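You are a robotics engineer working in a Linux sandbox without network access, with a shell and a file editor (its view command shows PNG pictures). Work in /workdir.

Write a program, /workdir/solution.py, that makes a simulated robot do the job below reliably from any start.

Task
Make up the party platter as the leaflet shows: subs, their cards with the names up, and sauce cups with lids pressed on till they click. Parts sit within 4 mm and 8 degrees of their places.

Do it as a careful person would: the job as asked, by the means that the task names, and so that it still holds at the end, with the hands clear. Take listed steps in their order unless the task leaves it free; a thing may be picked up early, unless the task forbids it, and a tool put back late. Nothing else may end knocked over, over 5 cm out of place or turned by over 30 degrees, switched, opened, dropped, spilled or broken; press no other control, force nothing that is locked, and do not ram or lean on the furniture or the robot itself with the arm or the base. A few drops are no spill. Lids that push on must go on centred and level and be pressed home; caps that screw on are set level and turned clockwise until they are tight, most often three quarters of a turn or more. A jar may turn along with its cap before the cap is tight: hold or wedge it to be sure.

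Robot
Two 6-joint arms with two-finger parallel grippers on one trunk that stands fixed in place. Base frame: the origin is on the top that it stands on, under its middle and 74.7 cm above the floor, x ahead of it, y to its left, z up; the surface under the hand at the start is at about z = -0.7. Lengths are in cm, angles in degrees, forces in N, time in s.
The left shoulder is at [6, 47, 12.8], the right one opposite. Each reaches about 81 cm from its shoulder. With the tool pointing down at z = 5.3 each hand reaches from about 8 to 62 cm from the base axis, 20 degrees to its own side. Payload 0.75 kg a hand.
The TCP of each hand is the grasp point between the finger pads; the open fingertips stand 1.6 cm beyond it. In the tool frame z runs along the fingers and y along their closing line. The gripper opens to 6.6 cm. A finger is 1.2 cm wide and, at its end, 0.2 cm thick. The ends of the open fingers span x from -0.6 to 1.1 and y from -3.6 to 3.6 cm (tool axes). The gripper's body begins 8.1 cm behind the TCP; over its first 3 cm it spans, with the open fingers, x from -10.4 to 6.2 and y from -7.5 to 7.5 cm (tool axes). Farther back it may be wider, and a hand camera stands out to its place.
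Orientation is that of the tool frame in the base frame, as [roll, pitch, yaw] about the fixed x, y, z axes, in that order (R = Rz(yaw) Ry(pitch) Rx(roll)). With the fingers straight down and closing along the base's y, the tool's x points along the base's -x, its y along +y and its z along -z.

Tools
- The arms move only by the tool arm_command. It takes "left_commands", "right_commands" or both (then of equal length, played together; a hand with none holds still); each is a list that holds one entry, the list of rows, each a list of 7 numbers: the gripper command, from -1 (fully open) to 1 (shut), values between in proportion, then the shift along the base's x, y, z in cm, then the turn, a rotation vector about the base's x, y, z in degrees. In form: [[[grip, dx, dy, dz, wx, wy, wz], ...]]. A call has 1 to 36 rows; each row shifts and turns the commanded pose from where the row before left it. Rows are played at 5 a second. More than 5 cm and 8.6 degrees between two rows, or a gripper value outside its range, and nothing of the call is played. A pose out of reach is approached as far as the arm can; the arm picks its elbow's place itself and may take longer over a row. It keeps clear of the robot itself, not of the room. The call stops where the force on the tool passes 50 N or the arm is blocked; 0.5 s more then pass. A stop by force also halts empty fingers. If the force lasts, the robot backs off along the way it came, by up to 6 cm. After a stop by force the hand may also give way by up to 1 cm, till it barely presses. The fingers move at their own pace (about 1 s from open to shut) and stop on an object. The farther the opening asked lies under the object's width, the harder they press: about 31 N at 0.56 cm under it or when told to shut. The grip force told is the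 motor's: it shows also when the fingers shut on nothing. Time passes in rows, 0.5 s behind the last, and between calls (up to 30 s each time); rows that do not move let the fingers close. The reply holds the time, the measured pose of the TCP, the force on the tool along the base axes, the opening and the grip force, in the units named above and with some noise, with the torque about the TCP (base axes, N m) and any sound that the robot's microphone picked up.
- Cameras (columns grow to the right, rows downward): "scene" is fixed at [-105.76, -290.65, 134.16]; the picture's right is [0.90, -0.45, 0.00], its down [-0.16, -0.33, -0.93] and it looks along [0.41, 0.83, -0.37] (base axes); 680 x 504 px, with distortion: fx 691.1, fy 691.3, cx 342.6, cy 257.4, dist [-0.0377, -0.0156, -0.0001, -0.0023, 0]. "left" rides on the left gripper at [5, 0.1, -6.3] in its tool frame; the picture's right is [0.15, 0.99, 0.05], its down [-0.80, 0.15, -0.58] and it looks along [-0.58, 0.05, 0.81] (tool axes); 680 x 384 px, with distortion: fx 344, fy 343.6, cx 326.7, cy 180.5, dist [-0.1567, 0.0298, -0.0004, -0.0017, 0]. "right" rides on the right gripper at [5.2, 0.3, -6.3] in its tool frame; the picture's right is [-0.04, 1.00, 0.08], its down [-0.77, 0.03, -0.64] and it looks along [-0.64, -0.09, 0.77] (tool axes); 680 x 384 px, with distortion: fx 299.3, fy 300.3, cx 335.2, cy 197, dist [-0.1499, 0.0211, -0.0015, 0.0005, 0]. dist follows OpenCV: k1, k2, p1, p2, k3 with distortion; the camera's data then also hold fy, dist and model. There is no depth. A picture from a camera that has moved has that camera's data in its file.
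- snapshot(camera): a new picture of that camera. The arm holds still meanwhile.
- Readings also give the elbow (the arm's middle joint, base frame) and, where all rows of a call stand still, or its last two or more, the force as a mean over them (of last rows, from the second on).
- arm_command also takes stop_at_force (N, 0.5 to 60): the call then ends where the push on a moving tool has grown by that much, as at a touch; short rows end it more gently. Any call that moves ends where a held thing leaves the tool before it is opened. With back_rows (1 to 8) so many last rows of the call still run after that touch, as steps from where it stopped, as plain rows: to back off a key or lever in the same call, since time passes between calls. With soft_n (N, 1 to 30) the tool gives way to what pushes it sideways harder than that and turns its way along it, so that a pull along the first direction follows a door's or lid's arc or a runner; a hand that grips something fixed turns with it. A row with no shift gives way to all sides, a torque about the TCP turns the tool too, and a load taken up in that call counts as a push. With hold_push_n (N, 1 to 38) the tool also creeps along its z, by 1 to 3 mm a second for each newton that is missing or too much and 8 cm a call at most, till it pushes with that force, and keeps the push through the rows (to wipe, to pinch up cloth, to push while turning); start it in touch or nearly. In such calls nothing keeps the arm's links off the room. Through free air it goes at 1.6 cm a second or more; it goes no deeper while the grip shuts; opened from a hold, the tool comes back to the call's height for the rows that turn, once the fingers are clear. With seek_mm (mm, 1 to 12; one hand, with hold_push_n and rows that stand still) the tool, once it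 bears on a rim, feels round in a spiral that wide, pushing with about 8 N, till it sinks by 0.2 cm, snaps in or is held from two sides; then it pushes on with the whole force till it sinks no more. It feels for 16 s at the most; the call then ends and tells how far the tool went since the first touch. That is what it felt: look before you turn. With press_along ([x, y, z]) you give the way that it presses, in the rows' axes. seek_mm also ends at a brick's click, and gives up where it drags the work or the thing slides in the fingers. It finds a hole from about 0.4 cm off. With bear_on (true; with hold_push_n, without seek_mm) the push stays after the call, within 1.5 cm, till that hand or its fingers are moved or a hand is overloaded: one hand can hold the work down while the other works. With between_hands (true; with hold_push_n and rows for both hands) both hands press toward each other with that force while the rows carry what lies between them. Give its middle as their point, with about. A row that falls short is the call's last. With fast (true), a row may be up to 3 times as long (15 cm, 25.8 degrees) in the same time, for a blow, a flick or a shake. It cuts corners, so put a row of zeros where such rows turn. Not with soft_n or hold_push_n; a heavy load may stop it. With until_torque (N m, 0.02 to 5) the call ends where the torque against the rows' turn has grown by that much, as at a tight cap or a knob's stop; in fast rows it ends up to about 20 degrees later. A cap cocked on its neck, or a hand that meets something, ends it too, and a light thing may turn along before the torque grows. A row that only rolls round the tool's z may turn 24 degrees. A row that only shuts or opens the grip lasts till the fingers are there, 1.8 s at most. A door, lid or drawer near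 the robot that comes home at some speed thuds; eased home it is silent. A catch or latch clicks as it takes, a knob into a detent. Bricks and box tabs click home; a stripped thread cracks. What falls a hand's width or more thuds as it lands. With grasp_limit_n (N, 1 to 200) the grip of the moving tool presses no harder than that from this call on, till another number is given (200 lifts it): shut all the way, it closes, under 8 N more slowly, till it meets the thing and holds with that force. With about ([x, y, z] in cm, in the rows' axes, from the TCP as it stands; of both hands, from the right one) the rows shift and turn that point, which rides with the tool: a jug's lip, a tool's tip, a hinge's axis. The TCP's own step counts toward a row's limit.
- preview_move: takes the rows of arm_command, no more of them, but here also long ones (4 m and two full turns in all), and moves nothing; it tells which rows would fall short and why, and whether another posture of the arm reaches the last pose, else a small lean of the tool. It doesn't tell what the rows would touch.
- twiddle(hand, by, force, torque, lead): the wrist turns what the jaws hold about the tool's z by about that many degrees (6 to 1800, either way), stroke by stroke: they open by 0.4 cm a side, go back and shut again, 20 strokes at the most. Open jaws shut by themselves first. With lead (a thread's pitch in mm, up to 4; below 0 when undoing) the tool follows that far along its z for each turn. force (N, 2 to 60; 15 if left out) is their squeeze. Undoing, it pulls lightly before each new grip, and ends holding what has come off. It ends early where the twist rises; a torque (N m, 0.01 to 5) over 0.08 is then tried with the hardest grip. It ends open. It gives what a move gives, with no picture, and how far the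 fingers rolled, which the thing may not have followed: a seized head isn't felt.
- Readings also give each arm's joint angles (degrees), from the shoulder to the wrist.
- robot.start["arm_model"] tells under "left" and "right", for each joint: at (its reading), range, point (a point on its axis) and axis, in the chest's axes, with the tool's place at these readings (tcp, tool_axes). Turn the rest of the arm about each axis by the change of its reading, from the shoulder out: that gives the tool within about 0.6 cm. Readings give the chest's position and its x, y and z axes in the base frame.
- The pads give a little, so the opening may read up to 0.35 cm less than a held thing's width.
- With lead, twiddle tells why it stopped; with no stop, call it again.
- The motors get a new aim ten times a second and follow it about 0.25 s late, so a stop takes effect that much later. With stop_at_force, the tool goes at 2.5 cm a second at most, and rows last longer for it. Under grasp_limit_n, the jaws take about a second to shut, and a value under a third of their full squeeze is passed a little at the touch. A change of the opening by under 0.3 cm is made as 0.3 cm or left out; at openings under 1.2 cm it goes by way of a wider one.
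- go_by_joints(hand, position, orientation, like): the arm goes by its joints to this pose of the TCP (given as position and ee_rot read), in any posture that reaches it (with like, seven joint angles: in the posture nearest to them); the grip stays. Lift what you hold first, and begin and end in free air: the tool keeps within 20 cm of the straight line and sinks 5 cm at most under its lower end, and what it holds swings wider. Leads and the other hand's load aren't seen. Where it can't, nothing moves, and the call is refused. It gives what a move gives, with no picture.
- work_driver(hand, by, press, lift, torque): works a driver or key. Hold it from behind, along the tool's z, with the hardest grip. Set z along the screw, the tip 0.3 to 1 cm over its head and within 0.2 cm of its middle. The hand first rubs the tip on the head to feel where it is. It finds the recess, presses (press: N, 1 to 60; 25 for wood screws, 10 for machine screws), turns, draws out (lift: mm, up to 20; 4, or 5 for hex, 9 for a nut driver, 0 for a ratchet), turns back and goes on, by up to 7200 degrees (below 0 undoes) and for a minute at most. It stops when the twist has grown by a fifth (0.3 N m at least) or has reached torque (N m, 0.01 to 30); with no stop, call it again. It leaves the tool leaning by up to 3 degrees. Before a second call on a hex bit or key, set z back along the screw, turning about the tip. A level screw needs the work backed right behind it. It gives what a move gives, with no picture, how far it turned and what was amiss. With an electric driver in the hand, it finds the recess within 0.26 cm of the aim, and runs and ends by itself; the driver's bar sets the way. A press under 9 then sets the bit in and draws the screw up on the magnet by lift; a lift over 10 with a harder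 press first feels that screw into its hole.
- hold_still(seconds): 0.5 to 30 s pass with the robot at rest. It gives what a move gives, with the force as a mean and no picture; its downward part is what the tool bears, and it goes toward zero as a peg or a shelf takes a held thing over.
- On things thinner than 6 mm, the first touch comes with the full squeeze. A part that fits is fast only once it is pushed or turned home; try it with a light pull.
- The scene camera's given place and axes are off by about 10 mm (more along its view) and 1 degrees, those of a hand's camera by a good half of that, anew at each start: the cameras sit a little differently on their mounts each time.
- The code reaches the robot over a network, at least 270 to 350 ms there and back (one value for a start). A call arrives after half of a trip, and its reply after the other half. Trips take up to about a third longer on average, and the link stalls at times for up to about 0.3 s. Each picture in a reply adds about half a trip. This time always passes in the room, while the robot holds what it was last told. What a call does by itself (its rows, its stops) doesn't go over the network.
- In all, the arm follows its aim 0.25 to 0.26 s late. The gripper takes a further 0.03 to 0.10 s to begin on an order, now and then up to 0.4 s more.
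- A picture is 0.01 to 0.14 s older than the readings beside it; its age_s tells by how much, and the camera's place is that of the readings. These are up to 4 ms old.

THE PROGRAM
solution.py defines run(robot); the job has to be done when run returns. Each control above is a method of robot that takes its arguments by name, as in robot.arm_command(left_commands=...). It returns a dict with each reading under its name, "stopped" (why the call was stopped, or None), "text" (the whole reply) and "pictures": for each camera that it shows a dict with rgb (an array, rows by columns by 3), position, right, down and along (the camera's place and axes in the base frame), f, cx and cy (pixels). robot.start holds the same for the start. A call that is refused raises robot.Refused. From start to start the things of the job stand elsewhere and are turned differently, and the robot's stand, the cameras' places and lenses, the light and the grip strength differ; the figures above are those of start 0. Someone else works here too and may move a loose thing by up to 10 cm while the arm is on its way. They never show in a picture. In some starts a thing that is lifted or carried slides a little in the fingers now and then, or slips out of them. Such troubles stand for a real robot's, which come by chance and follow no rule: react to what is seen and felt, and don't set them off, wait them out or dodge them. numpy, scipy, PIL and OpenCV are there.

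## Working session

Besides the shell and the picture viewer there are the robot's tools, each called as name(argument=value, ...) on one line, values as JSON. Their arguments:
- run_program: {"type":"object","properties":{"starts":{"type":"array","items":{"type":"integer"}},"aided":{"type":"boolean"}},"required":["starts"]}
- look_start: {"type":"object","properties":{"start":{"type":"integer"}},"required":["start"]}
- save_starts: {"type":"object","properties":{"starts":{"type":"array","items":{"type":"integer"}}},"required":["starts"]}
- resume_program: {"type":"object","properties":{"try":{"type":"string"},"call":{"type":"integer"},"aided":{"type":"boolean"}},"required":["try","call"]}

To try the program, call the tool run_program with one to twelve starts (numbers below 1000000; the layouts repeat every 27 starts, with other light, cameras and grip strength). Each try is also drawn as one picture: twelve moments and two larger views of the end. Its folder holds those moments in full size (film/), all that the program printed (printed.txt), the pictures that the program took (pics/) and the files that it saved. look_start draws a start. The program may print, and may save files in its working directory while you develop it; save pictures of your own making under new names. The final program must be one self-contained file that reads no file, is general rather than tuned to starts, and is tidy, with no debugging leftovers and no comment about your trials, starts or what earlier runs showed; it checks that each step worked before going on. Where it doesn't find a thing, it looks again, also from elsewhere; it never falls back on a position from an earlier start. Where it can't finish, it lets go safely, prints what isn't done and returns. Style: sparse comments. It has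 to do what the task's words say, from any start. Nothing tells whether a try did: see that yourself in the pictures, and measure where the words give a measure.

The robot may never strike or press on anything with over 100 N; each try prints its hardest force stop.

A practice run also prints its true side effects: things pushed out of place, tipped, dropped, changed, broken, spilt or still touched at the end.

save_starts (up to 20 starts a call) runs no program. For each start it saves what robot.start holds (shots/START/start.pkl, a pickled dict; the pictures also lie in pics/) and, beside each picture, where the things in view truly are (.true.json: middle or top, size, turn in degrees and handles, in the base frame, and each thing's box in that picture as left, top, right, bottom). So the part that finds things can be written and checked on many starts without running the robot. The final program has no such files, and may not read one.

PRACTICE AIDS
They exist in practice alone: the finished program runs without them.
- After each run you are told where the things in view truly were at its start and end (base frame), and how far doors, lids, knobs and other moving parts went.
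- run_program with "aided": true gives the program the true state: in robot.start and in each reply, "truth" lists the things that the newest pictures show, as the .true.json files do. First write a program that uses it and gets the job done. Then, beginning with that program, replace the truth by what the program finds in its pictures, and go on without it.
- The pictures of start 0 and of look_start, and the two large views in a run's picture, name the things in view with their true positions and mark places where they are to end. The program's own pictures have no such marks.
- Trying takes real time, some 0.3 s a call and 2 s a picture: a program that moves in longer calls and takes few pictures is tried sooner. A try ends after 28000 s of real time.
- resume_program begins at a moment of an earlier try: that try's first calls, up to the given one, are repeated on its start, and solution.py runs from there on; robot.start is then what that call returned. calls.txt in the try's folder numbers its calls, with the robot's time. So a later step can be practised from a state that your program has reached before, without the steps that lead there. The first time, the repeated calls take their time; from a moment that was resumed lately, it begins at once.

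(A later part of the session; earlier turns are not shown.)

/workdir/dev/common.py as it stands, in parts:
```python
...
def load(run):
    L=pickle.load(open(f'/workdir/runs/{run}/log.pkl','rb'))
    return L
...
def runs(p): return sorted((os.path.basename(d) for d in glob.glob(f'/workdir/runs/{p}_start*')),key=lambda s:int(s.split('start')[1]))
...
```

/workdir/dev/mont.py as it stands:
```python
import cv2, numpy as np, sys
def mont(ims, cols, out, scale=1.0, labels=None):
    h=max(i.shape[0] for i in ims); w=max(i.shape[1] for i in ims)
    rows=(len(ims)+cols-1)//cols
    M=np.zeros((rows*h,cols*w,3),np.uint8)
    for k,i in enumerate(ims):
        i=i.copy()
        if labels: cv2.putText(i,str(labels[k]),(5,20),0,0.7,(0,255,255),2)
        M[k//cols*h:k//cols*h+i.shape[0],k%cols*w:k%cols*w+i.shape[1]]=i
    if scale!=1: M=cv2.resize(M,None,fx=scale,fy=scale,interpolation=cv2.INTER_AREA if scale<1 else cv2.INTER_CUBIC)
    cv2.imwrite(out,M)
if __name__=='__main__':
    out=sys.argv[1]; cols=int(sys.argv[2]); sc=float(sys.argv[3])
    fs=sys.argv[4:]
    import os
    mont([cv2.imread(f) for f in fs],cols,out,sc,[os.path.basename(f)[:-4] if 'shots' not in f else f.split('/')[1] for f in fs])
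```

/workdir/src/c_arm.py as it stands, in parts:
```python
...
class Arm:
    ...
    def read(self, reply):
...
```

View /workdir/start0/pics/000_scene.png

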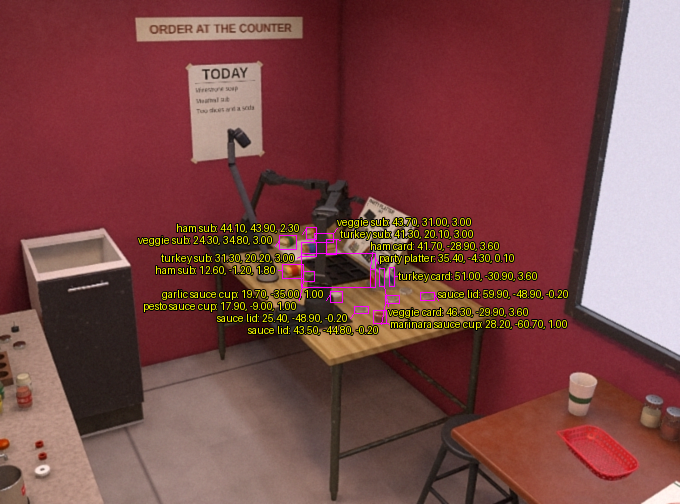

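View /workdir/start0/pics/000_right.png

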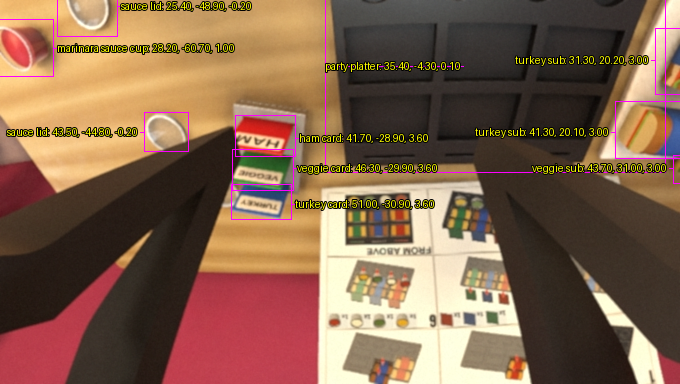

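run_program(starts=[9,91,11,12,13,14,15,16,17], aided=true)

```text
start 9: the program ran to its end; ended at 165 s after 108 calls; force stops 0; side effects: none; picture: runs/014_start9/film.png
truly, at the start (base frame, cm): party platter middle [38.1, -11.1, 0.7], turned -86.0 degrees; ham sub middle [18.0, -3.2, 2.2], turned 103.0 degrees; ham sub middle [46.7, 16.8, 3.4], turned -44.0 degrees; ham card middle [43.2, -33.4, 3.9], turned 91.0 degrees; turkey sub middle [48.3, 31.2, 2.9], turned 158.0 degrees; turkey sub middle [30.5, 18.4, 3.4], turned -14.0 degrees; turkey card middle [47.7, -33.3, 3.9], turned 91.0 degrees; veggie sub middle [14.3, 23.0, 2.2], turned 133.0 degrees; veggie sub middle [20.0, 37.7, 3.0], turned -19.0 degrees; veggie card middle [52.2, -33.2, 3.9], turned 91.0 degrees; marinara sauce cup middle [28.0, -31.0, 1.5], turned 158.0 degrees; garlic sauce cup middle [16.4, -14.4, 1.5], turned 14.0 degrees; pesto sauce cup middle [23.1, -59.3, 1.5], turned -53.0 degrees; honey mustard sauce cup middle [17.1, -23.2, 1.5], turned 72.0 degrees; sauce lid middle [20.2, -42.7, 0.3], turned 73.0 degrees; sauce lid middle [31.2, -59.5, 0.3], turned 40.0 degrees
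truly, at the end (base frame, cm): party platter middle [38.1, -11.1, 0.7], turned -86.0 degrees; ham sub middle [18.0, -3.2, 2.2], turned 103.0 degrees; ham sub middle [46.7, 16.8, 3.4], turned -44.0 degrees; ham card middle [43.2, -33.4, 3.9], turned 91.0 degrees; turkey sub middle [48.3, 31.2, 2.9], turned 158.0 degrees; turkey sub middle [30.5, 18.4, 3.4], turned -14.0 degrees; turkey card middle [47.7, -33.3, 3.9], turned 91.0 degrees; veggie sub middle [14.3, 23.0, 2.2], turned 133.0 degrees; veggie sub middle [20.0, 37.7, 3.0], turned -19.0 degrees; veggie card middle [52.2, -33.2, 3.9], turned 91.0 degrees; marinara sauce cup middle [28.0, -31.0, 1.5], turned 158.0 degrees; garlic sauce cup middle [16.4, -14.4, 1.5], turned 14.0 degrees; pesto sauce cup middle [23.1, -59.3, 1.5], turned -53.0 degrees; honey mustard sauce cup middle [17.1, -23.2, 1.5], turned 72.0 degrees; sauce lid middle [20.2, -42.7, 0.3], turned 73.0 degrees; sauce lid middle [31.2, -59.5, 0.3], turned 40.0 degrees

start 91: the program ran to its end; ended at 151 s after 108 calls; force stops 0; side effects: none; picture: runs/014_start91/film.png
truly, at the start (base frame, cm): party platter middle [38.8, 0.0, 0.6], turned -84.0 degrees; ham sub middle [17.4, 26.7, 2.2], turned 16.0 degrees; ham sub middle [16.6, 17.0, 2.2], turned -52.0 degrees; ham card middle [48.6, -29.4, 4.0], turned 98.0 degrees; turkey sub middle [52.9, 40.3, 3.3], turned 130.0 degrees; turkey sub middle [38.3, 57.6, 2.2], turned -174.0 degrees; turkey card middle [53.2, -28.7, 4.0], turned -82.0 degrees; veggie sub middle [47.9, 26.0, 3.3], turned -102.0 degrees; veggie sub middle [22.7, 41.7, 2.7], turned 104.0 degrees; veggie card middle [57.8, -28.0, 4.0], turned -82.0 degrees; marinara sauce cup middle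 [25.4, -44.5, 1.5], turned -154.0 degrees; garlic sauce cup middle [16.4, 3.6, 1.5], turned 113.0 degrees; pesto sauce cup middle [50.9, -48.6, 1.5], turned 102.0 degrees; honey mustard sauce cup middle [12.6, -11.4, 1.5], turned -173.0 degrees; sauce lid middle [14.3, -20.3, 0.2], turned 98.0 degrees; sauce lid middle [32.1, -58.0, 0.2], turned 115.0 degrees
truly, at the end (base frame, cm): party platter middle [38.8, 0.0, 0.6], turned -84.0 degrees; ham sub middle [17.4, 26.7, 2.2], turned 16.0 degrees; ham sub middle [16.6, 17.0, 2.2], turned -52.0 degrees; ham card middle [48.6, -29.4, 4.0], turned 98.0 degrees; turkey sub middle [52.9, 40.3, 3.3], turned 130.0 degrees; turkey sub middle [38.3, 57.6, 2.2], turned -174.0 degrees; turkey card middle [53.2, -28.7, 4.0], turned -82.0 degrees; veggie sub middle [47.9, 26.0, 3.3], turned -102.0 degrees; veggie sub middle [22.7, 41.7, 2.7], turned 104.0 degrees; veggie card middle [57.8, -28.0, 4.0], turned -82.0 degrees; marinara sauce cup middle [25.4, -44.5, 1.5], turned -154.0 degrees; garlic sauce cup middle [16.4, 3.6, 1.5], turned 113.0 degrees; pesto sauce cup middle [50.9, -48.6, 1.5], turned 102.0 degrees; honey mustard sauce cup middle [12.6, -11.4, 1.5], turned -173.0 degrees; sauce lid middle [14.3, -20.3, 0.2], turned 98.0 degrees; sauce lid middle [32.1, -58.0, 0.2], turned 115.0 degrees

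start 11: the program ran to its end; ended at 151 s after 108 calls; force stops 0; side effects: none; picture: runs/014_start11/film.png
truly, at the start (base frame, cm): party platter middle [39.0, -8.7, 0.8], turned -88.0 degrees; ham sub middle [13.7, 10.3, 2.9], turned -137.0 degrees; ham sub middle [29.6, 14.2, 3.4], turned 126.0 degrees; ham card middle [42.6, -33.3, 3.9], turned 94.0 degrees; turkey sub middle [30.6, 26.3, 3.4], turned -71.0 degrees; turkey sub middle [55.9, 26.4, 2.4], turned -80.0 degrees; turkey card middle [51.0, -32.7, 3.9], turned 94.0 degrees; veggie sub middle [37.5, 17.2, 3.4], turned 141.0 degrees; veggie sub middle [11.8, 21.9, 2.7], turned -45.0 degrees; veggie card middle [46.8, -33.0, 3.9], turned 94.0 degrees; marinara sauce cup middle [26.6, -44.4, 1.6], turned -146.0 degrees; garlic sauce cup middle [43.7, -55.7, 1.6], turned 12.0 degrees; pesto sauce cup middle [18.0, -5.8, 1.6], turned -123.0 degrees; honey mustard sauce cup middle [26.0, -31.0, 1.6], turned -100.0 degrees; sauce lid middle [34.4, -27.3, 0.4], turned 36.0 degrees; sauce lid middle [32.6, -57.6, 0.4], turned -41.0 degrees
truly, at the end (base frame, cm): party platter middle [39.0, -8.7, 0.8], turned -88.0 degrees; ham sub middle [13.7, 10.3, 2.9], turned -137.0 degrees; ham sub middle [29.6, 14.2, 3.4], turned 126.0 degrees; ham card middle [42.6, -33.3, 3.9], turned 94.0 degrees; turkey sub middle [30.6, 26.3, 3.4], turned -71.0 degrees; turkey sub middle [55.9, 26.4, 2.4], turned -80.0 degrees; turkey card middle [51.0, -32.7, 3.9], turned 94.0 degrees; veggie sub middle [37.5, 17.2, 3.4], turned 141.0 degrees; veggie sub middle [11.8, 21.9, 2.7], turned -45.0 degrees; veggie card middle [46.8, -33.0, 3.9], turned 94.0 degrees; marinara sauce cup middle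 [26.6, -44.4, 1.6], turned -146.0 degrees; garlic sauce cup middle [43.7, -55.7, 1.6], turned 12.0 degrees; pesto sauce cup middle [18.0, -5.8, 1.6], turned -123.0 degrees; honey mustard sauce cup middle [26.0, -31.0, 1.6], turned -100.0 degrees; sauce lid middle [34.4, -27.3, 0.4], turned 36.0 degrees; sauce lid middle [32.6, -57.6, 0.4], turned -41.0 degrees

start 12: the program ran to its end; ended at 159 s after 108 calls; force stops 0; side effects: none; picture: runs/014_start12/film.png
truly, at the start (base frame, cm): party platter middle [37.2, 4.8, 0.0], turned -88.0 degrees; ham sub middle [28.9, 36.7, 2.9], turned 84.0 degrees; ham sub middle [43.8, 36.4, 2.9], turned -76.0 degrees; ham card middle [44.3, -20.0, 3.5], turned 84.0 degrees; turkey sub middle [34.6, 28.3, 2.9], turned 77.0 degrees; turkey sub middle [53.2, 38.9, 2.1], turned 64.0 degrees; turkey card middle [49.0, -20.4, 3.5], turned 84.0 degrees; veggie sub middle [25.2, 26.8, 2.9], turned 37.0 degrees; veggie sub middle [14.8, 28.4, 1.7], turned -38.0 degrees; veggie card middle [39.6, -19.5, 3.5], turned 84.0 degrees; marinara sauce cup middle [29.3, -25.5, 0.9], turned -132.0 degrees; garlic sauce cup middle [29.0, -45.5, 0.9], turned -79.0 degrees; pesto sauce cup middle [13.2, -0.8, 0.9], turned -169.0 degrees; honey mustard sauce cup middle [15.9, -13.5, 0.9], turned 70.0 degrees; sauce lid middle [21.9, -37.5, -0.4], turned -86.0 degrees; sauce lid middle [34.7, -32.1, -0.4], turned -89.0 degrees
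truly, at the end (base frame, cm): party platter middle [37.2, 4.8, 0.0], turned -88.0 degrees; ham sub middle [28.9, 36.7, 2.9], turned 84.0 degrees; ham sub middle [43.8, 36.4, 2.9], turned -76.0 degrees; ham card middle [44.3, -20.0, 3.5], turned 84.0 degrees; turkey sub middle [34.6, 28.3, 2.9], turned 77.0 degrees; turkey sub middle [53.2, 38.9, 2.1], turned 64.0 degrees; turkey card middle [49.0, -20.4, 3.5], turned 84.0 degrees; veggie sub middle [25.2, 26.8, 2.9], turned 37.0 degrees; veggie sub middle [14.8, 28.4, 1.7], turned -38.0 degrees; veggie card middle [39.6, -19.5, 3.5], turned 84.0 degrees; marinara sauce cup middle [29.3, -25.5, 0.9], turned -132.0 degrees; garlic sauce cup middle [29.0, -45.5, 0.9], turned -79.0 degrees; pesto sauce cup middle [13.2, -0.8, 0.9], turned -169.0 degrees; honey mustard sauce cup middle [15.9, -13.5, 0.9], turned 70.0 degrees; sauce lid middle [21.9, -37.5, -0.4], turned -86.0 degrees; sauce lid middle [34.7, -32.1, -0.4], turned -89.0 degrees

start 13: the program ran to its end; ended at 160 s after 108 calls; force stops 0; side effects: none; picture: runs/014_start13/film.png
truly, at the start (base frame, cm): party platter middle [38.6, 0.7, 0.3], turned -96.0 degrees; ham sub middle [19.3, 28.3, 1.9], turned 158.0 degrees; ham sub middle [57.5, 36.5, 1.9], turned -118.0 degrees; ham card middle [38.5, -26.0, 3.7], turned -119.0 degrees; turkey sub middle [29.0, 43.0, 3.2], turned 105.0 degrees; turkey sub middle [34.0, 26.8, 3.2], turned -91.0 degrees; turkey card middle [46.6, -30.5, 3.7], turned 61.0 degrees; veggie sub middle [58.4, 27.4, 1.9], turned -10.0 degrees; veggie sub middle [42.2, 38.2, 3.2], turned 31.0 degrees; veggie card middle [42.5, -28.2, 3.7], turned -119.0 degrees; marinara sauce cup middle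 [27.4, -35.4, 1.2], turned 38.0 degrees; garlic sauce cup middle [13.5, -12.0, 1.2], turned 147.0 degrees; pesto sauce cup middle [20.1, -25.2, 1.2], turned -8.0 degrees; honey mustard sauce cup middle [10.9, 1.1, 1.2], turned -113.0 degrees; sauce lid middle [28.1, -20.9, -0.1], turned 92.0 degrees; sauce lid middle [40.2, -45.1, -0.1], turned 52.0 degrees
truly, at the end (base frame, cm): party platter middle [38.6, 0.7, 0.3], turned -96.0 degrees; ham sub middle [19.3, 28.3, 1.9], turned 158.0 degrees; ham sub middle [57.5, 36.5, 1.9], turned -118.0 degrees; ham card middle [38.5, -26.0, 3.7], turned -119.0 degrees; turkey sub middle [29.0, 43.0, 3.2], turned 105.0 degrees; turkey sub middle [34.0, 26.8, 3.2], turned -91.0 degrees; turkey card middle [46.6, -30.5, 3.7], turned 61.0 degrees; veggie sub middle [58.4, 27.4, 1.9], turned -10.0 degrees; veggie sub middle [42.2, 38.2, 3.2], turned 31.0 degrees; veggie card middle [42.5, -28.2, 3.7], turned -119.0 degrees; marinara sauce cup middle [27.4, -35.4, 1.2], turned 38.0 degrees; garlic sauce cup middle [13.5, -12.0, 1.2], turned 147.0 degrees; pesto sauce cup middle [20.1, -25.2, 1.2], turned -8.0 degrees; honey mustard sauce cup middle [10.9, 1.1, 1.2], turned -113.0 degrees; sauce lid middle [28.1, -20.9, -0.1], turned 92.0 degrees; sauce lid middle [40.2, -45.1, -0.1], turned 52.0 degrees

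start 14: the program ran to its end; ended at 154 s after 108 calls; force stops 0; side effects: none; picture: runs/014_start14/film.png
truly, at the start (base frame, cm): party platter middle [39.6, 10.5, 0.4], turned -97.0 degrees; ham sub middle [33.0, 39.5, 3.4], turned -95.0 degrees; ham sub middle [42.6, 47.5, 3.4], turned -96.0 degrees; ham card middle [39.8, -15.4, 4.0], turned -111.0 degrees; turkey sub middle [30.6, 53.4, 3.4], turned -54.0 degrees; turkey sub middle [53.2, 41.1, 3.4], turned 0.0 degrees; turkey card middle [44.3, -17.1, 4.0], turned -111.0 degrees; veggie sub middle [53.5, 31.9, 3.4], turned 81.0 degrees; veggie sub middle [20.1, 33.2, 2.1], turned -158.0 degrees; veggie card middle [48.8, -18.8, 4.0], turned 69.0 degrees; marinara sauce cup middle [1.6, -20.0, 1.3], turned 162.0 degrees; garlic sauce cup middle [25.3, -13.1, 1.3], turned -174.0 degrees; pesto sauce cup middle [14.0, -8.7, 1.3], turned 98.0 degrees; honey mustard sauce cup middle [32.0, -28.4, 1.3], turned 77.0 degrees; sauce lid middle [15.9, -35.3, 0.0], turned -99.0 degrees; sauce lid middle [46.3, -41.8, 0.0], turned 37.0 degrees
truly, at the end (base frame, cm): party platter middle [39.6, 10.5, 0.4], turned -97.0 degrees; ham sub middle [33.0, 39.5, 3.4], turned -95.0 degrees; ham sub middle [42.6, 47.5, 3.4], turned -96.0 degrees; ham card middle [39.8, -15.4, 4.0], turned -111.0 degrees; turkey sub middle [30.6, 53.4, 3.4], turned -54.0 degrees; turkey sub middle [53.2, 41.1, 3.4], turned 0.0 degrees; turkey card middle [44.3, -17.1, 4.0], turned -111.0 degrees; veggie sub middle [53.5, 31.9, 3.4], turned 81.0 degrees; veggie sub middle [20.1, 33.2, 2.1], turned -158.0 degrees; veggie card middle [48.8, -18.8, 4.0], turned 69.0 degrees; marinara sauce cup middle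 [1.6, -20.0, 1.3], turned 162.0 degrees; garlic sauce cup middle [25.3, -13.1, 1.3], turned -174.0 degrees; pesto sauce cup middle [14.0, -8.7, 1.3], turned 98.0 degrees; honey mustard sauce cup middle [32.0, -28.4, 1.3], turned 77.0 degrees; sauce lid middle [15.9, -35.3, 0.0], turned -99.0 degrees; sauce lid middle [46.3, -41.8, 0.0], turned 37.0 degrees

start 15: the program ran to its end; ended at 157 s after 108 calls; force stops 0; side effects: none; picture: runs/014_start15/film.png
truly, at the start (base frame, cm): party platter middle [37.0, 12.2, 0.5], turned -92.0 degrees; ham sub middle [36.1, 53.1, 3.3], turned -170.0 degrees; ham sub middle [20.4, 34.2, 2.9], turned 159.0 degrees; ham card middle [55.5, -14.5, 3.8], turned 96.0 degrees; turkey sub middle [17.7, 15.4, 2.1], turned -144.0 degrees; turkey sub middle [25.0, 52.7, 3.3], turned -112.0 degrees; turkey card middle [51.0, -15.0, 3.8], turned 96.0 degrees; veggie sub middle [55.8, 42.7, 2.7], turned -22.0 degrees; veggie sub middle [30.3, 38.0, 3.3], turned -71.0 degrees; veggie card middle [46.5, -15.5, 3.8], turned 96.0 degrees; marinara sauce cup middle [33.6, -22.2, 1.4], turned 52.0 degrees; garlic sauce cup middle [31.7, -15.8, 1.4], turned -71.0 degrees; pesto sauce cup middle [10.3, 1.0, 1.4], turned -43.0 degrees; honey mustard sauce cup middle [21.2, -14.5, 1.4], turned 53.0 degrees; sauce lid middle [9.6, -26.9, 0.2], turned 39.0 degrees; sauce lid middle [63.3, -17.6, 0.2], turned 26.0 degrees
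truly, at the end (base frame, cm): party platter middle [37.0, 12.2, 0.5], turned -92.0 degrees; ham sub middle [36.1, 53.1, 3.3], turned -170.0 degrees; ham sub middle [20.4, 34.2, 2.9], turned 159.0 degrees; ham card middle [55.5, -14.5, 3.8], turned 96.0 degrees; turkey sub middle [17.7, 15.4, 2.1], turned -144.0 degrees; turkey sub middle [25.0, 52.7, 3.3], turned -112.0 degrees; turkey card middle [51.0, -15.0, 3.8], turned 96.0 degrees; veggie sub middle [55.8, 42.7, 2.7], turned -22.0 degrees; veggie sub middle [30.3, 38.0, 3.3], turned -71.0 degrees; veggie card middle [46.5, -15.5, 3.8], turned 96.0 degrees; marinara sauce cup middle [33.6, -22.2, 1.4], turned 52.0 degrees; garlic sauce cup middle [31.7, -15.8, 1.4], turned -71.0 degrees; pesto sauce cup middle [10.3, 1.0, 1.4], turned -43.0 degrees; honey mustard sauce cup middle [21.2, -14.5, 1.4], turned 53.0 degrees; sauce lid middle [9.6, -26.9, 0.2], turned 39.0 degrees; sauce lid middle [63.3, -17.6, 0.2], turned 26.0 degrees

start 16: the program ran to its end; ended at 152 s after 108 calls; force stops 0; side effects: none; picture: runs/014_start16/film.png
truly, at the start (base frame, cm): party platter middle [31.2, -19.5, 0.4], turned -175.0 degrees; ham sub middle [13.3, 7.2, 2.0], turned -101.0 degrees; ham sub middle [18.5, 25.6, 3.2], turned -117.0 degrees; ham card middle [50.4, -34.5, 3.6], turned 109.0 degrees; turkey sub middle [28.0, 21.2, 3.2], turned 23.0 degrees; turkey sub middle [34.1, 29.4, 3.2], turned -129.0 degrees; turkey card middle [42.2, -37.4, 3.6], turned 109.0 degrees; veggie sub middle [39.8, 12.3, 3.2], turned -97.0 degrees; veggie sub middle [31.0, 9.2, 3.2], turned -160.0 degrees; veggie card middle [46.3, -36.0, 3.6], turned 109.0 degrees; marinara sauce cup middle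 [37.1, -55.3, 1.3], turned -98.0 degrees; garlic sauce cup middle [44.5, -59.8, 1.3], turned 75.0 degrees; pesto sauce cup middle [30.6, -37.9, 1.3], turned 17.0 degrees; honey mustard sauce cup middle [47.7, -49.6, 1.3], turned -54.0 degrees; sauce lid middle [32.8, -63.3, 0.1], turned 78.0 degrees; sauce lid middle [59.0, -64.0, 0.1], turned -71.0 degrees
truly, at the end (base frame, cm): party platter middle [31.2, -19.5, 0.4], turned -175.0 degrees; ham sub middle [13.3, 7.2, 2.0], turned -101.0 degrees; ham sub middle [18.5, 25.6, 3.2], turned -117.0 degrees; ham card middle [50.4, -34.5, 3.6], turned 109.0 degrees; turkey sub middle [28.0, 21.2, 3.2], turned 23.0 degrees; turkey sub middle [34.1, 29.4, 3.2], turned -129.0 degrees; turkey card middle [42.2, -37.4, 3.6], turned 109.0 degrees; veggie sub middle [39.8, 12.3, 3.2], turned -97.0 degrees; veggie sub middle [31.0, 9.2, 3.2], turned -160.0 degrees; veggie card middle [46.3, -36.0, 3.6], turned 109.0 degrees; marinara sauce cup middle [37.1, -55.3, 1.3], turned -98.0 degrees; garlic sauce cup middle [44.5, -59.8, 1.3], turned 75.0 degrees; pesto sauce cup middle [30.6, -37.9, 1.3], turned 17.0 degrees; honey mustard sauce cup middle [47.7, -49.6, 1.3], turned -54.0 degrees; sauce lid middle [32.8, -63.3, 0.1], turned 78.0 degrees; sauce lid middle [59.0, -64.0, 0.1], turned -71.0 degrees

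start 17: the program ran to its end; ended at 148 s after 108 calls; force stops 0; side effects: none; picture: runs/014_start17/film.png
truly, at the start (base frame, cm): party platter middle [37.7, -2.7, 0.3], turned -107.0 degrees; ham sub middle [15.3, 23.1, 1.7], turned 159.0 degrees; ham sub middle [21.6, 35.1, 2.9], turned 168.0 degrees; ham card middle [52.0, -28.9, 3.3], turned 111.0 degrees; turkey sub middle [32.7, 44.9, 2.9], turned -17.0 degrees; turkey sub middle [45.1, 28.4, 2.9], turned 168.0 degrees; turkey card middle [44.2, -31.9, 3.3], turned -69.0 degrees; veggie sub middle [58.5, 35.7, 1.7], turned -96.0 degrees; veggie sub middle [19.3, 10.4, 1.7], turned 144.0 degrees; veggie card middle [48.1, -30.4, 3.3], turned -69.0 degrees; marinara sauce cup middle [13.8, -15.4, 1.1], turned 115.0 degrees; garlic sauce cup middle [22.6, -44.0, 1.1], turned 165.0 degrees; pesto sauce cup middle [42.5, -40.9, 1.1], turned -120.0 degrees; honey mustard sauce cup middle [34.9, -41.6, 1.1], turned 74.0 degrees; sauce lid middle [30.2, -34.9, -0.1], turned 159.0 degrees; sauce lid middle [19.2, -25.5, -0.1], turned 93.0 degrees
truly, at the end (base frame, cm): party platter middle [37.7, -2.7, 0.3], turned -107.0 degrees; ham sub middle [15.3, 23.1, 1.7], turned 159.0 degrees; ham sub middle [21.6, 35.1, 2.9], turned 168.0 degrees; ham card middle [52.0, -28.9, 3.3], turned 111.0 degrees; turkey sub middle [32.7, 44.9, 2.9], turned -17.0 degrees; turkey sub middle [45.1, 28.4, 2.9], turned 168.0 degrees; turkey card middle [44.2, -31.9, 3.3], turned -69.0 degrees; veggie sub middle [58.5, 35.7, 1.7], turned -96.0 degrees; veggie sub middle [19.3, 10.4, 1.7], turned 144.0 degrees; veggie card middle [48.1, -30.4, 3.3], turned -69.0 degrees; marinara sauce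 cup middle [13.8, -15.4, 1.1], turned 115.0 degrees; garlic sauce cup middle [22.6, -44.0, 1.1], turned 165.0 degrees; pesto sauce cup middle [42.5, -40.9, 1.1], turned -120.0 degrees; honey mustard sauce cup middle [34.9, -41.6, 1.1], turned 74.0 degrees; sauce lid middle [30.2, -34.9, -0.1], turned 159.0 degrees; sauce lid middle [19.2, -25.5, -0.1], turned 93.0 degrees
```

run_program(starts=[18,19,20,21,22,77,24,25,26], aided=true)

```text
start 18: the program ran to its end; ended at 151 s after 108 calls; force stops 0; side effects: none; picture: runs/015_start18/film.png
truly, at the start (base frame, cm): party platter middle [38.7, 16.0, 0.7], turned -90.0 degrees; ham sub middle [24.3, 42.0, 3.3], turned 173.0 degrees; ham sub middle [40.2, 41.9, 3.7], turned 120.0 degrees; ham card middle [42.5, -10.2, 4.2], turned -101.0 degrees; turkey sub middle [44.0, 53.4, 3.7], turned 35.0 degrees; turkey sub middle [54.4, 52.8, 3.2], turned 174.0 degrees; turkey card middle [47.2, -11.2, 4.2], turned 79.0 degrees; veggie sub middle [52.8, 41.5, 3.4], turned -65.0 degrees; veggie sub middle [20.9, 51.8, 2.4], turned 118.0 degrees; veggie card middle [52.0, -12.1, 4.2], turned -101.0 degrees; marinara sauce cup middle [42.4, -20.1, 1.6], turned 41.0 degrees; pesto sauce cup middle [32.9, -6.4, 1.6], turned 13.0 degrees; honey mustard sauce cup middle [9.2, -21.1, 1.6], turned -180.0 degrees; sauce lid middle [12.5, -9.0, 0.3], turned -10.0 degrees; sauce lid middle [45.3, -31.0, 0.3], turned -107.0 degrees; sub board middle [39.0, 46.6, 0.4], turned -92.0 degrees
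truly, at the end (base frame, cm): party platter middle [38.7, 16.0, 0.7], turned -90.0 degrees; ham sub middle [24.3, 42.0, 3.3], turned 173.0 degrees; ham sub middle [40.2, 41.9, 3.7], turned 120.0 degrees; ham card middle [42.5, -10.2, 4.2], turned -101.0 degrees; turkey sub middle [44.0, 53.4, 3.7], turned 35.0 degrees; turkey sub middle [54.4, 52.8, 3.2], turned 174.0 degrees; turkey card middle [47.2, -11.2, 4.2], turned 79.0 degrees; veggie sub middle [52.8, 41.5, 3.4], turned -65.0 degrees; veggie sub middle [20.9, 51.8, 2.4], turned 118.0 degrees; veggie card middle [52.0, -12.1, 4.2], turned -101.0 degrees; pesto sauce cup middle [32.9, -6.4, 1.6], turned 13.0 degrees; honey mustard sauce cup middle [9.2, -21.1, 1.6], turned -180.0 degrees; sauce lid middle [20.2, -28.9, 0.3], turned -122.0 degrees; sauce lid middle [12.5, -9.0, 0.3], turned -10.0 degrees; sauce lid middle [45.3, -31.0, 0.3], turned -107.0 degrees; sauce lid middle [69.1, -23.1, 0.3], turned -55.0 degrees

start 19: the program ran to its end; ended at 161 s after 108 calls; force stops 0; side effects: none; picture: runs/015_start19/film.png
truly, at the start (base frame, cm): party platter middle [41.1, 6.1, 0.6], turned -93.0 degrees; ham sub middle [18.7, 22.5, 2.1], turned -45.0 degrees; ham sub middle [42.3, 52.5, 2.1], turned 174.0 degrees; ham card middle [49.1, -20.0, 3.7], turned -84.0 degrees; turkey sub middle [37.5, 39.9, 3.2], turned 172.0 degrees; turkey sub middle [20.4, 41.6, 2.1], turned -124.0 degrees; turkey card middle [44.8, -20.5, 3.7], turned -84.0 degrees; veggie sub middle [49.1, 32.5, 3.2], turned -57.0 degrees; veggie sub middle [31.7, 28.8, 3.2], turned -162.0 degrees; veggie card middle [40.6, -21.0, 3.7], turned 96.0 degrees; marinara sauce cup middle [24.1, -16.2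, 1.4], turned 153.0 degrees; garlic sauce cup middle [26.7, -35.5, 1.4], turned 83.0 degrees; pesto sauce cup middle [3.9, -29.6, 1.4], turned 37.0 degrees; honey mustard sauce cup middle [55.7, -28.8, 1.4], turned 102.0 degrees; sauce lid middle [16.1, 4.1, 0.2], turned 56.0 degrees; sauce lid middle [33.0, -13.3, 0.2], turned -158.0 degrees
truly, at the end (base frame, cm): party platter middle [41.1, 6.1, 0.6], turned -93.0 degrees; ham sub middle [18.7, 22.5, 2.1], turned -45.0 degrees; ham card middle [49.1, -20.0, 3.7], turned -84.0 degrees; veggie sub middle [49.1, 32.5, 3.2], turned -57.0 degrees; veggie sub middle [31.7, 28.8, 3.2], turned -162.0 degrees; veggie card middle [40.6, -21.0, 3.7], turned 96.0 degrees; marinara sauce cup middle [24.1, -16.2, 1.4], turned 153.0 degrees; garlic sauce cup middle [26.7, -35.5, 1.4], turned 83.0 degrees; pesto sauce cup middle [3.9, -29.6, 1.4], turned 37.0 degrees; honey mustard sauce cup middle [55.7, -28.8, 1.4], turned 102.0 degrees; sauce lid middle [16.1, 4.1, 0.2], turned 56.0 degrees; sauce lid middle [33.0, -13.3, 0.2], turned -158.0 degrees; sauce lid middle [38.3, -31.1, 0.2], turned 78.0 degrees; sauce lid middle [63.5, -20.0, 0.2], turned -93.0 degrees; sub board middle [41.6, 37.1, 0.4], turned -96.0 degrees; card holder middle [44.8, -20.5, 0.5], turned -84.0 degrees

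start 20: the program ran to its end; ended at 151 s after 108 calls; force stops 0; side effects: none; picture: runs/015_start20/film.png
truly, at the start (base frame, cm): party platter middle [32.9, -8.2, 0.2], turned -88.0 degrees; ham sub middle [44.1, 20.3, 3.0], turned -176.0 degrees; ham sub middle [29.3, 42.0, 1.8], turned -167.0 degrees; ham card middle [45.5, -30.4, 3.5], turned 98.0 degrees; turkey sub middle [18.8, 15.8, 3.0], turned 54.0 degrees; turkey sub middle [46.1, 37.2, 2.6], turned 165.0 degrees; turkey card middle [49.9, -29.8, 3.5], turned 98.0 degrees; veggie sub middle [28.5, 21.7, 3.0], turned 82.0 degrees; veggie sub middle [17.2, 26.0, 3.0], turned -15.0 degrees; veggie card middle [41.1, -31.1, 3.5], turned 98.0 degrees; marinara sauce cup middle [43.2, -39.8, 1.0], turned -69.0 degrees; garlic sauce cup middle [27.9, -30.4, 1.0], turned -80.0 degrees; pesto sauce cup middle [49.4, -41.9, 1.0], turned 174.0 degrees; sauce lid middle [34.2, -43.2, -0.2], turned -128.0 degrees; sauce lid middle [51.4, -57.1, -0.2], turned 130.0 degrees; sauce lid middle [37.9, -59.0, -0.2], turned 119.0 degrees
truly, at the end (base frame, cm): party platter middle [32.9, -8.2, 0.2], turned -88.0 degrees; ham sub middle [44.1, 20.3, 3.0], turned -176.0 degrees; ham sub middle [29.3, 42.0, 1.8], turned -167.0 degrees; ham card middle [45.5, -30.4, 3.5], turned 98.0 degrees; turkey sub middle [18.8, 15.8, 3.0], turned 54.0 degrees; turkey sub middle [46.1, 37.2, 2.6], turned 165.0 degrees; turkey card middle [49.9, -29.8, 3.5], turned 98.0 degrees; veggie sub middle [28.5, 21.7, 3.0], turned 82.0 degrees; veggie sub middle [17.2, 26.0, 3.0], turned -15.0 degrees; veggie card middle [41.1, -31.1, 3.5], turned 98.0 degrees; marinara sauce cup middle [43.2, -39.8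, 1.0], turned -69.0 degrees; garlic sauce cup middle [27.9, -30.4, 1.0], turned -80.0 degrees; pesto sauce cup middle [49.4, -41.9, 1.0], turned 174.0 degrees; honey mustard sauce cup middle [10.9, -23.1, 1.0], turned -70.0 degrees; sauce lid middle [34.2, -43.2, -0.2], turned -128.0 degrees; sauce lid middle [51.4, -57.1, -0.2], turned 130.0 degrees

start 21: the program ran to its end; ended at 148 s after 108 calls; force stops 0; side effects: none; picture: runs/015_start21/film.png
truly, at the start (base frame, cm): party platter middle [39.5, -4.8, 0.1], turned -85.0 degrees; ham sub middle [32.4, 37.2, 2.9], turned 98.0 degrees; ham sub middle [22.9, 33.1, 2.9], turned -166.0 degrees; ham card middle [53.9, -28.8, 3.7], turned 90.0 degrees; turkey sub middle [36.7, 21.0, 2.9], turned -85.0 degrees; turkey sub middle [57.1, 28.6, 1.8], turned 57.0 degrees; turkey card middle [49.0, -28.8, 3.7], turned 90.0 degrees; veggie sub middle [46.5, 39.9, 2.9], turned 15.0 degrees; veggie sub middle [17.5, 11.5, 1.8], turned -14.0 degrees; veggie card middle [58.7, -28.8, 3.7], turned 90.0 degrees; garlic sauce cup middle [46.5, -53.1, 1.0], turned 138.0 degrees; pesto sauce cup middle [10.4, -17.6, 1.0], turned 4.0 degrees; honey mustard sauce cup middle [37.0, -41.5, 1.0], turned -113.0 degrees; sauce lid middle [59.2, -45.7, -0.3], turned 151.0 degrees; sauce lid middle [33.1, -30.6, -0.3], turned 34.0 degrees; sauce lid middle [38.0, -51.5, -0.3], turned 148.0 degrees
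truly, at the end (base frame, cm): party platter middle [39.5, -4.8, 0.1], turned -85.0 degrees; ham sub middle [32.4, 37.2, 2.9], turned 98.0 degrees; ham sub middle [22.9, 33.1, 2.9], turned -166.0 degrees; ham card middle [53.9, -28.8, 3.7], turned 90.0 degrees; turkey sub middle [36.7, 21.0, 2.9], turned -85.0 degrees; turkey sub middle [57.1, 28.6, 1.8], turned 57.0 degrees; turkey card middle [49.0, -28.8, 3.7], turned 90.0 degrees; veggie sub middle [46.5, 39.9, 2.9], turned 15.0 degrees; veggie sub middle [17.5, 11.5, 1.8], turned -14.0 degrees; veggie card middle [58.7, -28.8, 3.7], turned 90.0 degrees; marinara sauce cup middle [19.5, -9.3, 1.0], turned 71.0 degrees; garlic sauce cup middle [46.5, -53.1, 1.0], turned 138.0 degrees; pesto sauce cup middle [10.4, -17.6, 1.0], turned 4.0 degrees; honey mustard sauce cup middle [37.0, -41.5, 1.0], turned -113.0 degrees; sauce lid middle [11.2, -28.4, -0.3], turned 87.0 degrees; sauce lid middle [59.2, -45.7, -0.3], turned 151.0 degrees

start 22: the program ran to its end; ended at 152 s after 108 calls; force stops 0; side effects: none; picture: runs/015_start22/film.png
truly, at the start (base frame, cm): party platter middle [42.2, 10.8, 0.0], turned -97.0 degrees; ham sub middle [22.2, 24.4, 1.4], turned 175.0 degrees; ham sub middle [36.5, 71.5, 1.6], turned 14.0 degrees; ham card middle [35.7, -9.5, 3.1], turned -114.0 degrees; turkey sub middle [27.4, 43.9, 2.7], turned -5.0 degrees; turkey sub middle [58.0, 48.1, 1.4], turned -25.0 degrees; turkey card middle [39.5, -11.2, 3.1], turned -114.0 degrees; veggie sub middle [47.8, 40.4, 2.7], turned 74.0 degrees; veggie sub middle [33.8, 35.9, 2.7], turned -85.0 degrees; veggie card middle [43.3, -12.9, 3.1], turned 66.0 degrees; marinara sauce cup middle [20.4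, 2.4, 0.8], turned -150.0 degrees; garlic sauce cup middle [36.0, -18.8, 0.8], turned 63.0 degrees; pesto sauce cup middle [43.7, -26.7, 0.8], turned 21.0 degrees; honey mustard sauce cup middle [60.2, -18.3, 0.8], turned 49.0 degrees; sauce lid middle [18.2, -17.7, -0.4], turned 41.0 degrees; sauce lid middle [36.7, -34.9, -0.4], turned -117.0 degrees
truly, at the end (base frame, cm): party platter middle [42.2, 10.8, 0.0], turned -97.0 degrees; ham sub middle [22.2, 24.4, 1.4], turned 175.0 degrees; ham card middle [35.7, -9.5, 3.1], turned -114.0 degrees; turkey sub middle [27.4, 43.9, 2.7], turned -5.0 degrees; turkey sub middle [58.0, 48.1, 1.4], turned -25.0 degrees; turkey card middle [39.5, -11.2, 3.1], turned -114.0 degrees; veggie sub middle [47.8, 40.4, 2.7], turned 74.0 degrees; veggie sub middle [33.8, 35.9, 2.7], turned -85.0 degrees; veggie card middle [43.3, -12.9, 3.1], turned 66.0 degrees; marinara sauce cup middle [20.4, 2.4, 0.8], turned -150.0 degrees; garlic sauce cup middle [36.0, -18.8, 0.8], turned 63.0 degrees; honey mustard sauce cup middle [60.2, -18.3, 0.8], turned 49.0 degrees; sauce lid middle [18.2, -17.7, -0.4], turned 41.0 degrees; sauce lid middle [36.7, -34.9, -0.4], turned -117.0 degrees; sauce lid middle [18.4, -30.2, -0.4], turned 142.0 degrees; sauce lid middle [56.4, -27.5, -0.4], turned -98.0 degrees

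start 77: the program ran to its end; ended at 157 s after 108 calls; force stops 0; side effects: none; picture: runs/015_start77/film.png
truly, at the start (base frame, cm): party platter middle [38.4, -19.6, 0.6], turned -90.0 degrees; ham sub middle [31.9, 37.9, 2.3], turned 11.0 degrees; ham sub middle [14.9, 14.6, 2.3], turned -77.0 degrees; ham card middle [39.7, -45.4, 4.1], turned 101.0 degrees; turkey sub middle [49.0, 17.4, 3.0], turned -15.0 degrees; turkey sub middle [45.8, 26.9, 3.1], turned -25.0 degrees; turkey card middle [35.1, -46.3, 4.1], turned 101.0 degrees; veggie sub middle [40.9, 9.2, 3.5], turned -35.0 degrees; veggie sub middle [26.7, 17.1, 3.5], turned -80.0 degrees; veggie card middle [44.4, -44.5, 4.1], turned 101.0 degrees; marinara sauce cup middle [7.7, -25.7, 1.5], turned 12.0 degrees; garlic sauce cup middle [19.2, -55.8, 1.5], turned -46.0 degrees; pesto sauce cup middle [15.3, -7.5, 1.5], turned -99.0 degrees; honey mustard sauce cup middle [59.9, -49.6, 1.5], turned 148.0 degrees; sauce lid middle [30.9, -66.5, 0.3], turned -68.0 degrees; sauce lid middle [53.1, -67.0, 0.3], turned -33.0 degrees
truly, at the end (base frame, cm): party platter middle [38.4, -19.6, 0.6], turned -90.0 degrees; ham sub middle [31.9, 37.9, 2.3], turned 11.0 degrees; ham sub middle [14.9, 14.6, 2.3], turned -77.0 degrees; ham card middle [39.7, -45.4, 4.1], turned 101.0 degrees; turkey sub middle [49.0, 17.4, 3.0], turned -15.0 degrees; turkey sub middle [45.8, 26.9, 3.1], turned -25.0 degrees; turkey card middle [35.1, -46.3, 4.1], turned 101.0 degrees; veggie sub middle [40.9, 9.2, 3.5], turned -35.0 degrees; veggie sub middle [26.7, 17.1, 3.5], turned -80.0 degrees; veggie card middle [44.4, -44.5, 4.1], turned 101.0 degrees; marinara sauce cup middle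 [7.7, -25.7, 1.5], turned 12.0 degrees; garlic sauce cup middle [19.2, -55.8, 1.5], turned -46.0 degrees; pesto sauce cup middle [15.3, -7.5, 1.5], turned -99.0 degrees; honey mustard sauce cup middle [59.9, -49.6, 1.5], turned 148.0 degrees; sauce lid middle [30.9, -66.5, 0.3], turned -68.0 degrees; sauce lid middle [53.1, -67.0, 0.3], turned -33.0 degrees

start 24: the program ran to its end; ended at 155 s after 108 calls; force stops 0; side effects: none; picture: runs/015_start24/film.png
truly, at the start (base frame, cm): party platter middle [40.5, -1.2, 0.4], turned -97.0 degrees; ham sub middle [17.4, 16.4, 2.0], turned -148.0 degrees; ham sub middle [43.2, 21.4, 3.2], turned -8.0 degrees; ham card middle [50.2, -29.2, 3.7], turned 107.0 degrees; turkey sub middle [24.5, 34.9, 2.7], turned -175.0 degrees; turkey sub middle [59.4, 36.3, 2.7], turned -169.0 degrees; turkey card middle [54.5, -27.9, 3.7], turned 107.0 degrees; veggie sub middle [40.6, 37.8, 3.2], turned -171.0 degrees; veggie sub middle [31.2, 23.8, 3.2], turned -152.0 degrees; veggie card middle [45.8, -30.6, 3.7], turned 107.0 degrees; marinara sauce cup middle [5.6, -12.5, 1.3], turned -13.0 degrees; pesto sauce cup middle [11.5, 0.3, 1.3], turned 19.0 degrees; honey mustard sauce cup middle [29.6, -22.0, 1.3], turned -129.0 degrees; sauce lid middle [23.3, -44.5, 0.0], turned 117.0 degrees; sauce lid middle [67.7, -29.3, 0.0], turned 15.0 degrees; sauce lid middle [53.5, -42.1, 0.0], turned -3.0 degrees
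truly, at the end (base frame, cm): party platter middle [40.5, -1.2, 0.4], turned -97.0 degrees; ham sub middle [17.4, 16.4, 2.0], turned -148.0 degrees; ham sub middle [43.2, 21.4, 3.2], turned -8.0 degrees; ham card middle [50.2, -29.2, 3.7], turned 107.0 degrees; turkey sub middle [24.5, 34.9, 2.7], turned -175.0 degrees; turkey sub middle [59.4, 36.3, 2.7], turned -169.0 degrees; turkey card middle [54.5, -27.9, 3.7], turned 107.0 degrees; veggie sub middle [40.6, 37.8, 3.2], turned -171.0 degrees; veggie sub middle [31.2, 23.8, 3.2], turned -152.0 degrees; veggie card middle [45.8, -30.6, 3.7], turned 107.0 degrees; marinara sauce cup middle [5.6, -12.5, 1.3], turned -13.0 degrees; garlic sauce cup middle [21.8, -27.8, 1.3], turned 100.0 degrees; pesto sauce cup middle [11.5, 0.3, 1.3], turned 19.0 degrees; honey mustard sauce cup middle [29.6, -22.0, 1.3], turned -129.0 degrees; sauce lid middle [23.3, -44.5, 0.0], turned 117.0 degrees; sauce lid middle [67.7, -29.3, 0.0], turned 15.0 degrees

start 25: the program ran to its end; ended at 151 s after 108 calls; force stops 0; side effects: none; picture: runs/015_start25/film.png
truly, at the start (base frame, cm): party platter middle [41.2, -9.9, 0.2], turned -83.0 degrees; ham sub middle [20.7, -9.5, 1.7], turned -76.0 degrees; ham sub middle [32.5, 37.0, 2.5], turned 125.0 degrees; ham card middle [49.4, -35.9, 3.5], turned 86.0 degrees; turkey sub middle [17.6, 12.0, 1.7], turned 102.0 degrees; turkey sub middle [50.6, 38.0, 1.7], turned 21.0 degrees; turkey card middle [44.9, -35.6, 3.5], turned 86.0 degrees; veggie sub middle [34.8, 23.8, 3.0], turned 66.0 degrees; veggie sub middle [19.2, 29.1, 3.0], turned 118.0 degrees; veggie card middle [53.9, -36.2, 3.5], turned 86.0 degrees; garlic sauce cup middle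 [33.8, -37.2, 1.0], turned -50.0 degrees; pesto sauce cup middle [65.9, -44.7, 1.0], turned -54.0 degrees; honey mustard sauce cup middle [37.8, -49.7, 1.0], turned 15.0 degrees; sauce lid middle [19.8, -49.1, -0.2], turned 163.0 degrees; sauce lid middle [52.2, -58.2, -0.2], turned 169.0 degrees; sauce lid middle [62.6, -32.8, -0.2], turned 101.0 degrees
truly, at the end (base frame, cm): party platter middle [41.2, -9.9, 0.2], turned -83.0 degrees; ham sub middle [20.7, -9.5, 1.7], turned -76.0 degrees; ham sub middle [32.5, 37.0, 2.5], turned 125.0 degrees; ham card middle [49.4, -35.9, 3.5], turned 86.0 degrees; turkey sub middle [17.6, 12.0, 1.7], turned 102.0 degrees; turkey sub middle [50.6, 38.0, 1.7], turned 21.0 degrees; turkey card middle [44.9, -35.6, 3.5], turned 86.0 degrees; veggie sub middle [34.8, 23.8, 3.0], turned 66.0 degrees; veggie sub middle [19.2, 29.1, 3.0], turned 118.0 degrees; veggie card middle [53.9, -36.2, 3.5], turned 86.0 degrees; marinara sauce cup middle [10.5, -29.6, 1.0], turned -92.0 degrees; garlic sauce cup middle [33.8, -37.2, 1.0], turned -50.0 degrees; pesto sauce cup middle [65.9, -44.7, 1.0], turned -54.0 degrees; honey mustard sauce cup middle [37.8, -49.7, 1.0], turned 15.0 degrees; sauce lid middle [19.8, -49.1, -0.2], turned 163.0 degrees; sauce lid middle [52.2, -58.2, -0.2], turned 169.0 degrees

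start 26: the program ran to its end; ended at 154 s after 108 calls; force stops 0; side effects: none; picture: runs/015_start26/film.png
truly, at the start (base frame, cm): party platter middle [36.1, -13.5, 0.1], turned -96.0 degrees; ham sub middle [17.2, 20.5, 3.0], turned 64.0 degrees; ham sub middle [34.8, 37.0, 1.8], turned 78.0 degrees; ham card middle [45.3, -40.7, 3.6], turned -100.0 degrees; turkey sub middle [16.5, 0.6, 1.8], turned 9.0 degrees; turkey sub middle [45.8, 33.5, 1.8], turned -40.0 degrees; turkey card middle [36.0, -39.0, 3.6], turned -100.0 degrees; veggie sub middle [35.5, 13.7, 3.0], turned -105.0 degrees; veggie sub middle [20.3, 33.9, 3.0], turned 73.0 degrees; veggie card middle [40.7, -39.8, 3.6], turned 80.0 degrees; garlic sauce cup middle [59.7, -44.5, 1.0], turned 178.0 degrees; pesto sauce cup middle [27.9, -35.1, 1.0], turned -75.0 degrees; honey mustard sauce cup middle [12.7, -24.9, 1.0], turned 83.0 degrees; sauce lid middle [20.3, -58.1, -0.3], turned -139.0 degrees; sauce lid middle [46.1, -57.7, -0.3], turned -76.0 degrees; sauce lid middle [61.2, -31.4, -0.3], turned -52.0 degrees
truly, at the end (base frame, cm): party platter middle [36.1, -13.5, 0.1], turned -96.0 degrees; ham sub middle [17.2, 20.5, 3.0], turned 64.0 degrees; ham sub middle [34.8, 37.0, 1.8], turned 78.0 degrees; ham card middle [45.3, -40.7, 3.6], turned -100.0 degrees; turkey sub middle [16.5, 0.6, 1.8], turned 9.0 degrees; turkey sub middle [45.8, 33.5, 1.8], turned -40.0 degrees; turkey card middle [36.0, -39.0, 3.6], turned -100.0 degrees; veggie sub middle [35.5, 13.7, 3.0], turned -105.0 degrees; veggie sub middle [20.3, 33.9, 3.0], turned 73.0 degrees; veggie card middle [40.7, -39.8, 3.6], turned 80.0 degrees; marinara sauce cup middle [15.0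, -35.5, 1.0], turned 2.0 degrees; garlic sauce cup middle [59.7, -44.5, 1.0], turned 178.0 degrees; pesto sauce cup middle [27.9, -35.1, 1.0], turned -75.0 degrees; honey mustard sauce cup middle [12.7, -24.9, 1.0], turned 83.0 degrees; sauce lid middle [20.3, -58.1, -0.3], turned -139.0 degrees; sauce lid middle [46.1, -57.7, -0.3], turned -76.0 degrees
```

```bash
cd /workdir/dev && cat > chk.py <<'E'
from common import *
ims=[]
for run in runs('01[345]'):
    L=load(run); tp=[t for t in L['truth'] if 'platter' in t['name']][0]
    T,s=L['platter']
    o=open(f'/workdir/runs/{run}/out.txt').read().split('\n')
    nl=sum(l.startswith('left') and '[' in l for l in o)-1; nr=sum(l.startswith('right') and '[' in l for l in o)-1
    names={}
    for t in L['truth']: names[t['name'].split()[-1]]=names.get(t['name'].split()[-1],0)+1
    print(run, T[:3,3]-tp['centre']-[0,0,tp['size'][2]/2], round(s*32-tp['size'][0],2), nl,nr,{k:v for k,v in names.items() if k not in('platter','sub','card','cup','lid')})
print([t for t in L['truth']][:2])
for run in ('015_start19',):
    print([t for t in load(run)['truth'] if t['name'].split()[-1] in('holder','board')])
E
python3 chk.py
```

```text
013_start1 [-0.39 -0.16 -0.17] -0.05 14 9 {}
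013_start2 [-0.51 -0.05 -0.14] 0.05 12 14 {}
013_start3 [-0.49  0.15 -0.05] -0.06 14 9 {}
013_start4 [ 1.11 -0.07 -0.06] -0.06 12 12 {}
013_start5 [ 0.12  0.32 -0.17] -0.02 13 13 {}
013_start6 [ 0.22  0.62 -0.12] 0.01 11 13 {}
013_start7 [-0.46 -0.18 -0.21] -0.04 10 13 {}
013_start8 [-0.18 -0.02 -0.14] -0.02 13 11 {}
014_start9 [ 0.92 -0.54 -0.16] 0.01 0 14 {}
014_start11 [-0.41 -0.33 -0.22] -0.02 10 13 {}
014_start12 [ 0.43  0.06 -0.08] -0.02 11 9 {}
014_start13 [ 0.19  0.18 -0.13] -0.04 9 12 {}
014_start14 [ 0.11  0.54 -0.15] 0.05 12 10 {}
014_start15 [-0.03 -0.16 -0.14] 0.02 13 10 {}
014_start16 [ 0.02 -0.21 -0.11] -0.05 9 14 {}
014_start17 [-0.28 -0.08 -0.14] 0.06 13 13 {}
015_start18 [ 0.24 -0.49 -0.21] 0.02 14 10 {'board': 1}
015_start19 [ 0.27  0.19 -0.15] -0.03 11 9 {'board': 1, 'leaflet': 1, 'holder': 1}
015_start20 [-0.02  0.14 -0.02] -0.06 10 14 {}
015_start21 [-0.04 -0.54  0.01] -0.01 10 11 {}
015_start22 [-0.47 -0.11 -0.08] -0.02 13 9 {'board': 1, 'holder': 1}
015_start24 [-0.05 -0.17 -0.16] -0.03 12 11 {}
015_start25 [ 0.16  0.01 -0.12] -0.06 10 13 {}
015_start26 [ 0.15 -0.21  0.05] -0.05 11 14 {}
013_start27 [ 0.04  0.29 -0.07] -0.05 10 13 {}
015_start77 [ 0.06  0.22 -0.11] -0.01 9 14 {}
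014_start91 [ 0.38  0.21 -0.17] -0.07 11 11 {}
[{'name': 'party platter', 'centre': [38.8, 0.0, 0.6], 'size': [31.4, 24.8, 1.8], 'yaw': -84.0, 'tilt': 0, 'foot_top_z': [-0.3, 1.5]}, {'name': 'ham sub', 'centre': [17.4, 26.7, 2.2], 'size': [8.3, 5.2, 5.0], 'yaw': 16.0, 'tilt': 0, 'foot_top_z': [-0.3, 4.7]}]
[{'name': 'sub board', 'centre': [41.6, 37.1, 0.4], 'size': [22.3, 27.2, 1.1], 'yaw': -96.0, 'tilt': 0, 'foot_top_z': [-0.2, 0.9]}, {'name': 'card holder', 'centre': [44.8, -20.5, 0.5], 'size': [7.9, 11.4, 1.5], 'yaw': -84.0, 'tilt': 0, 'foot_top_z': [-0.2, 1.3]}]
```

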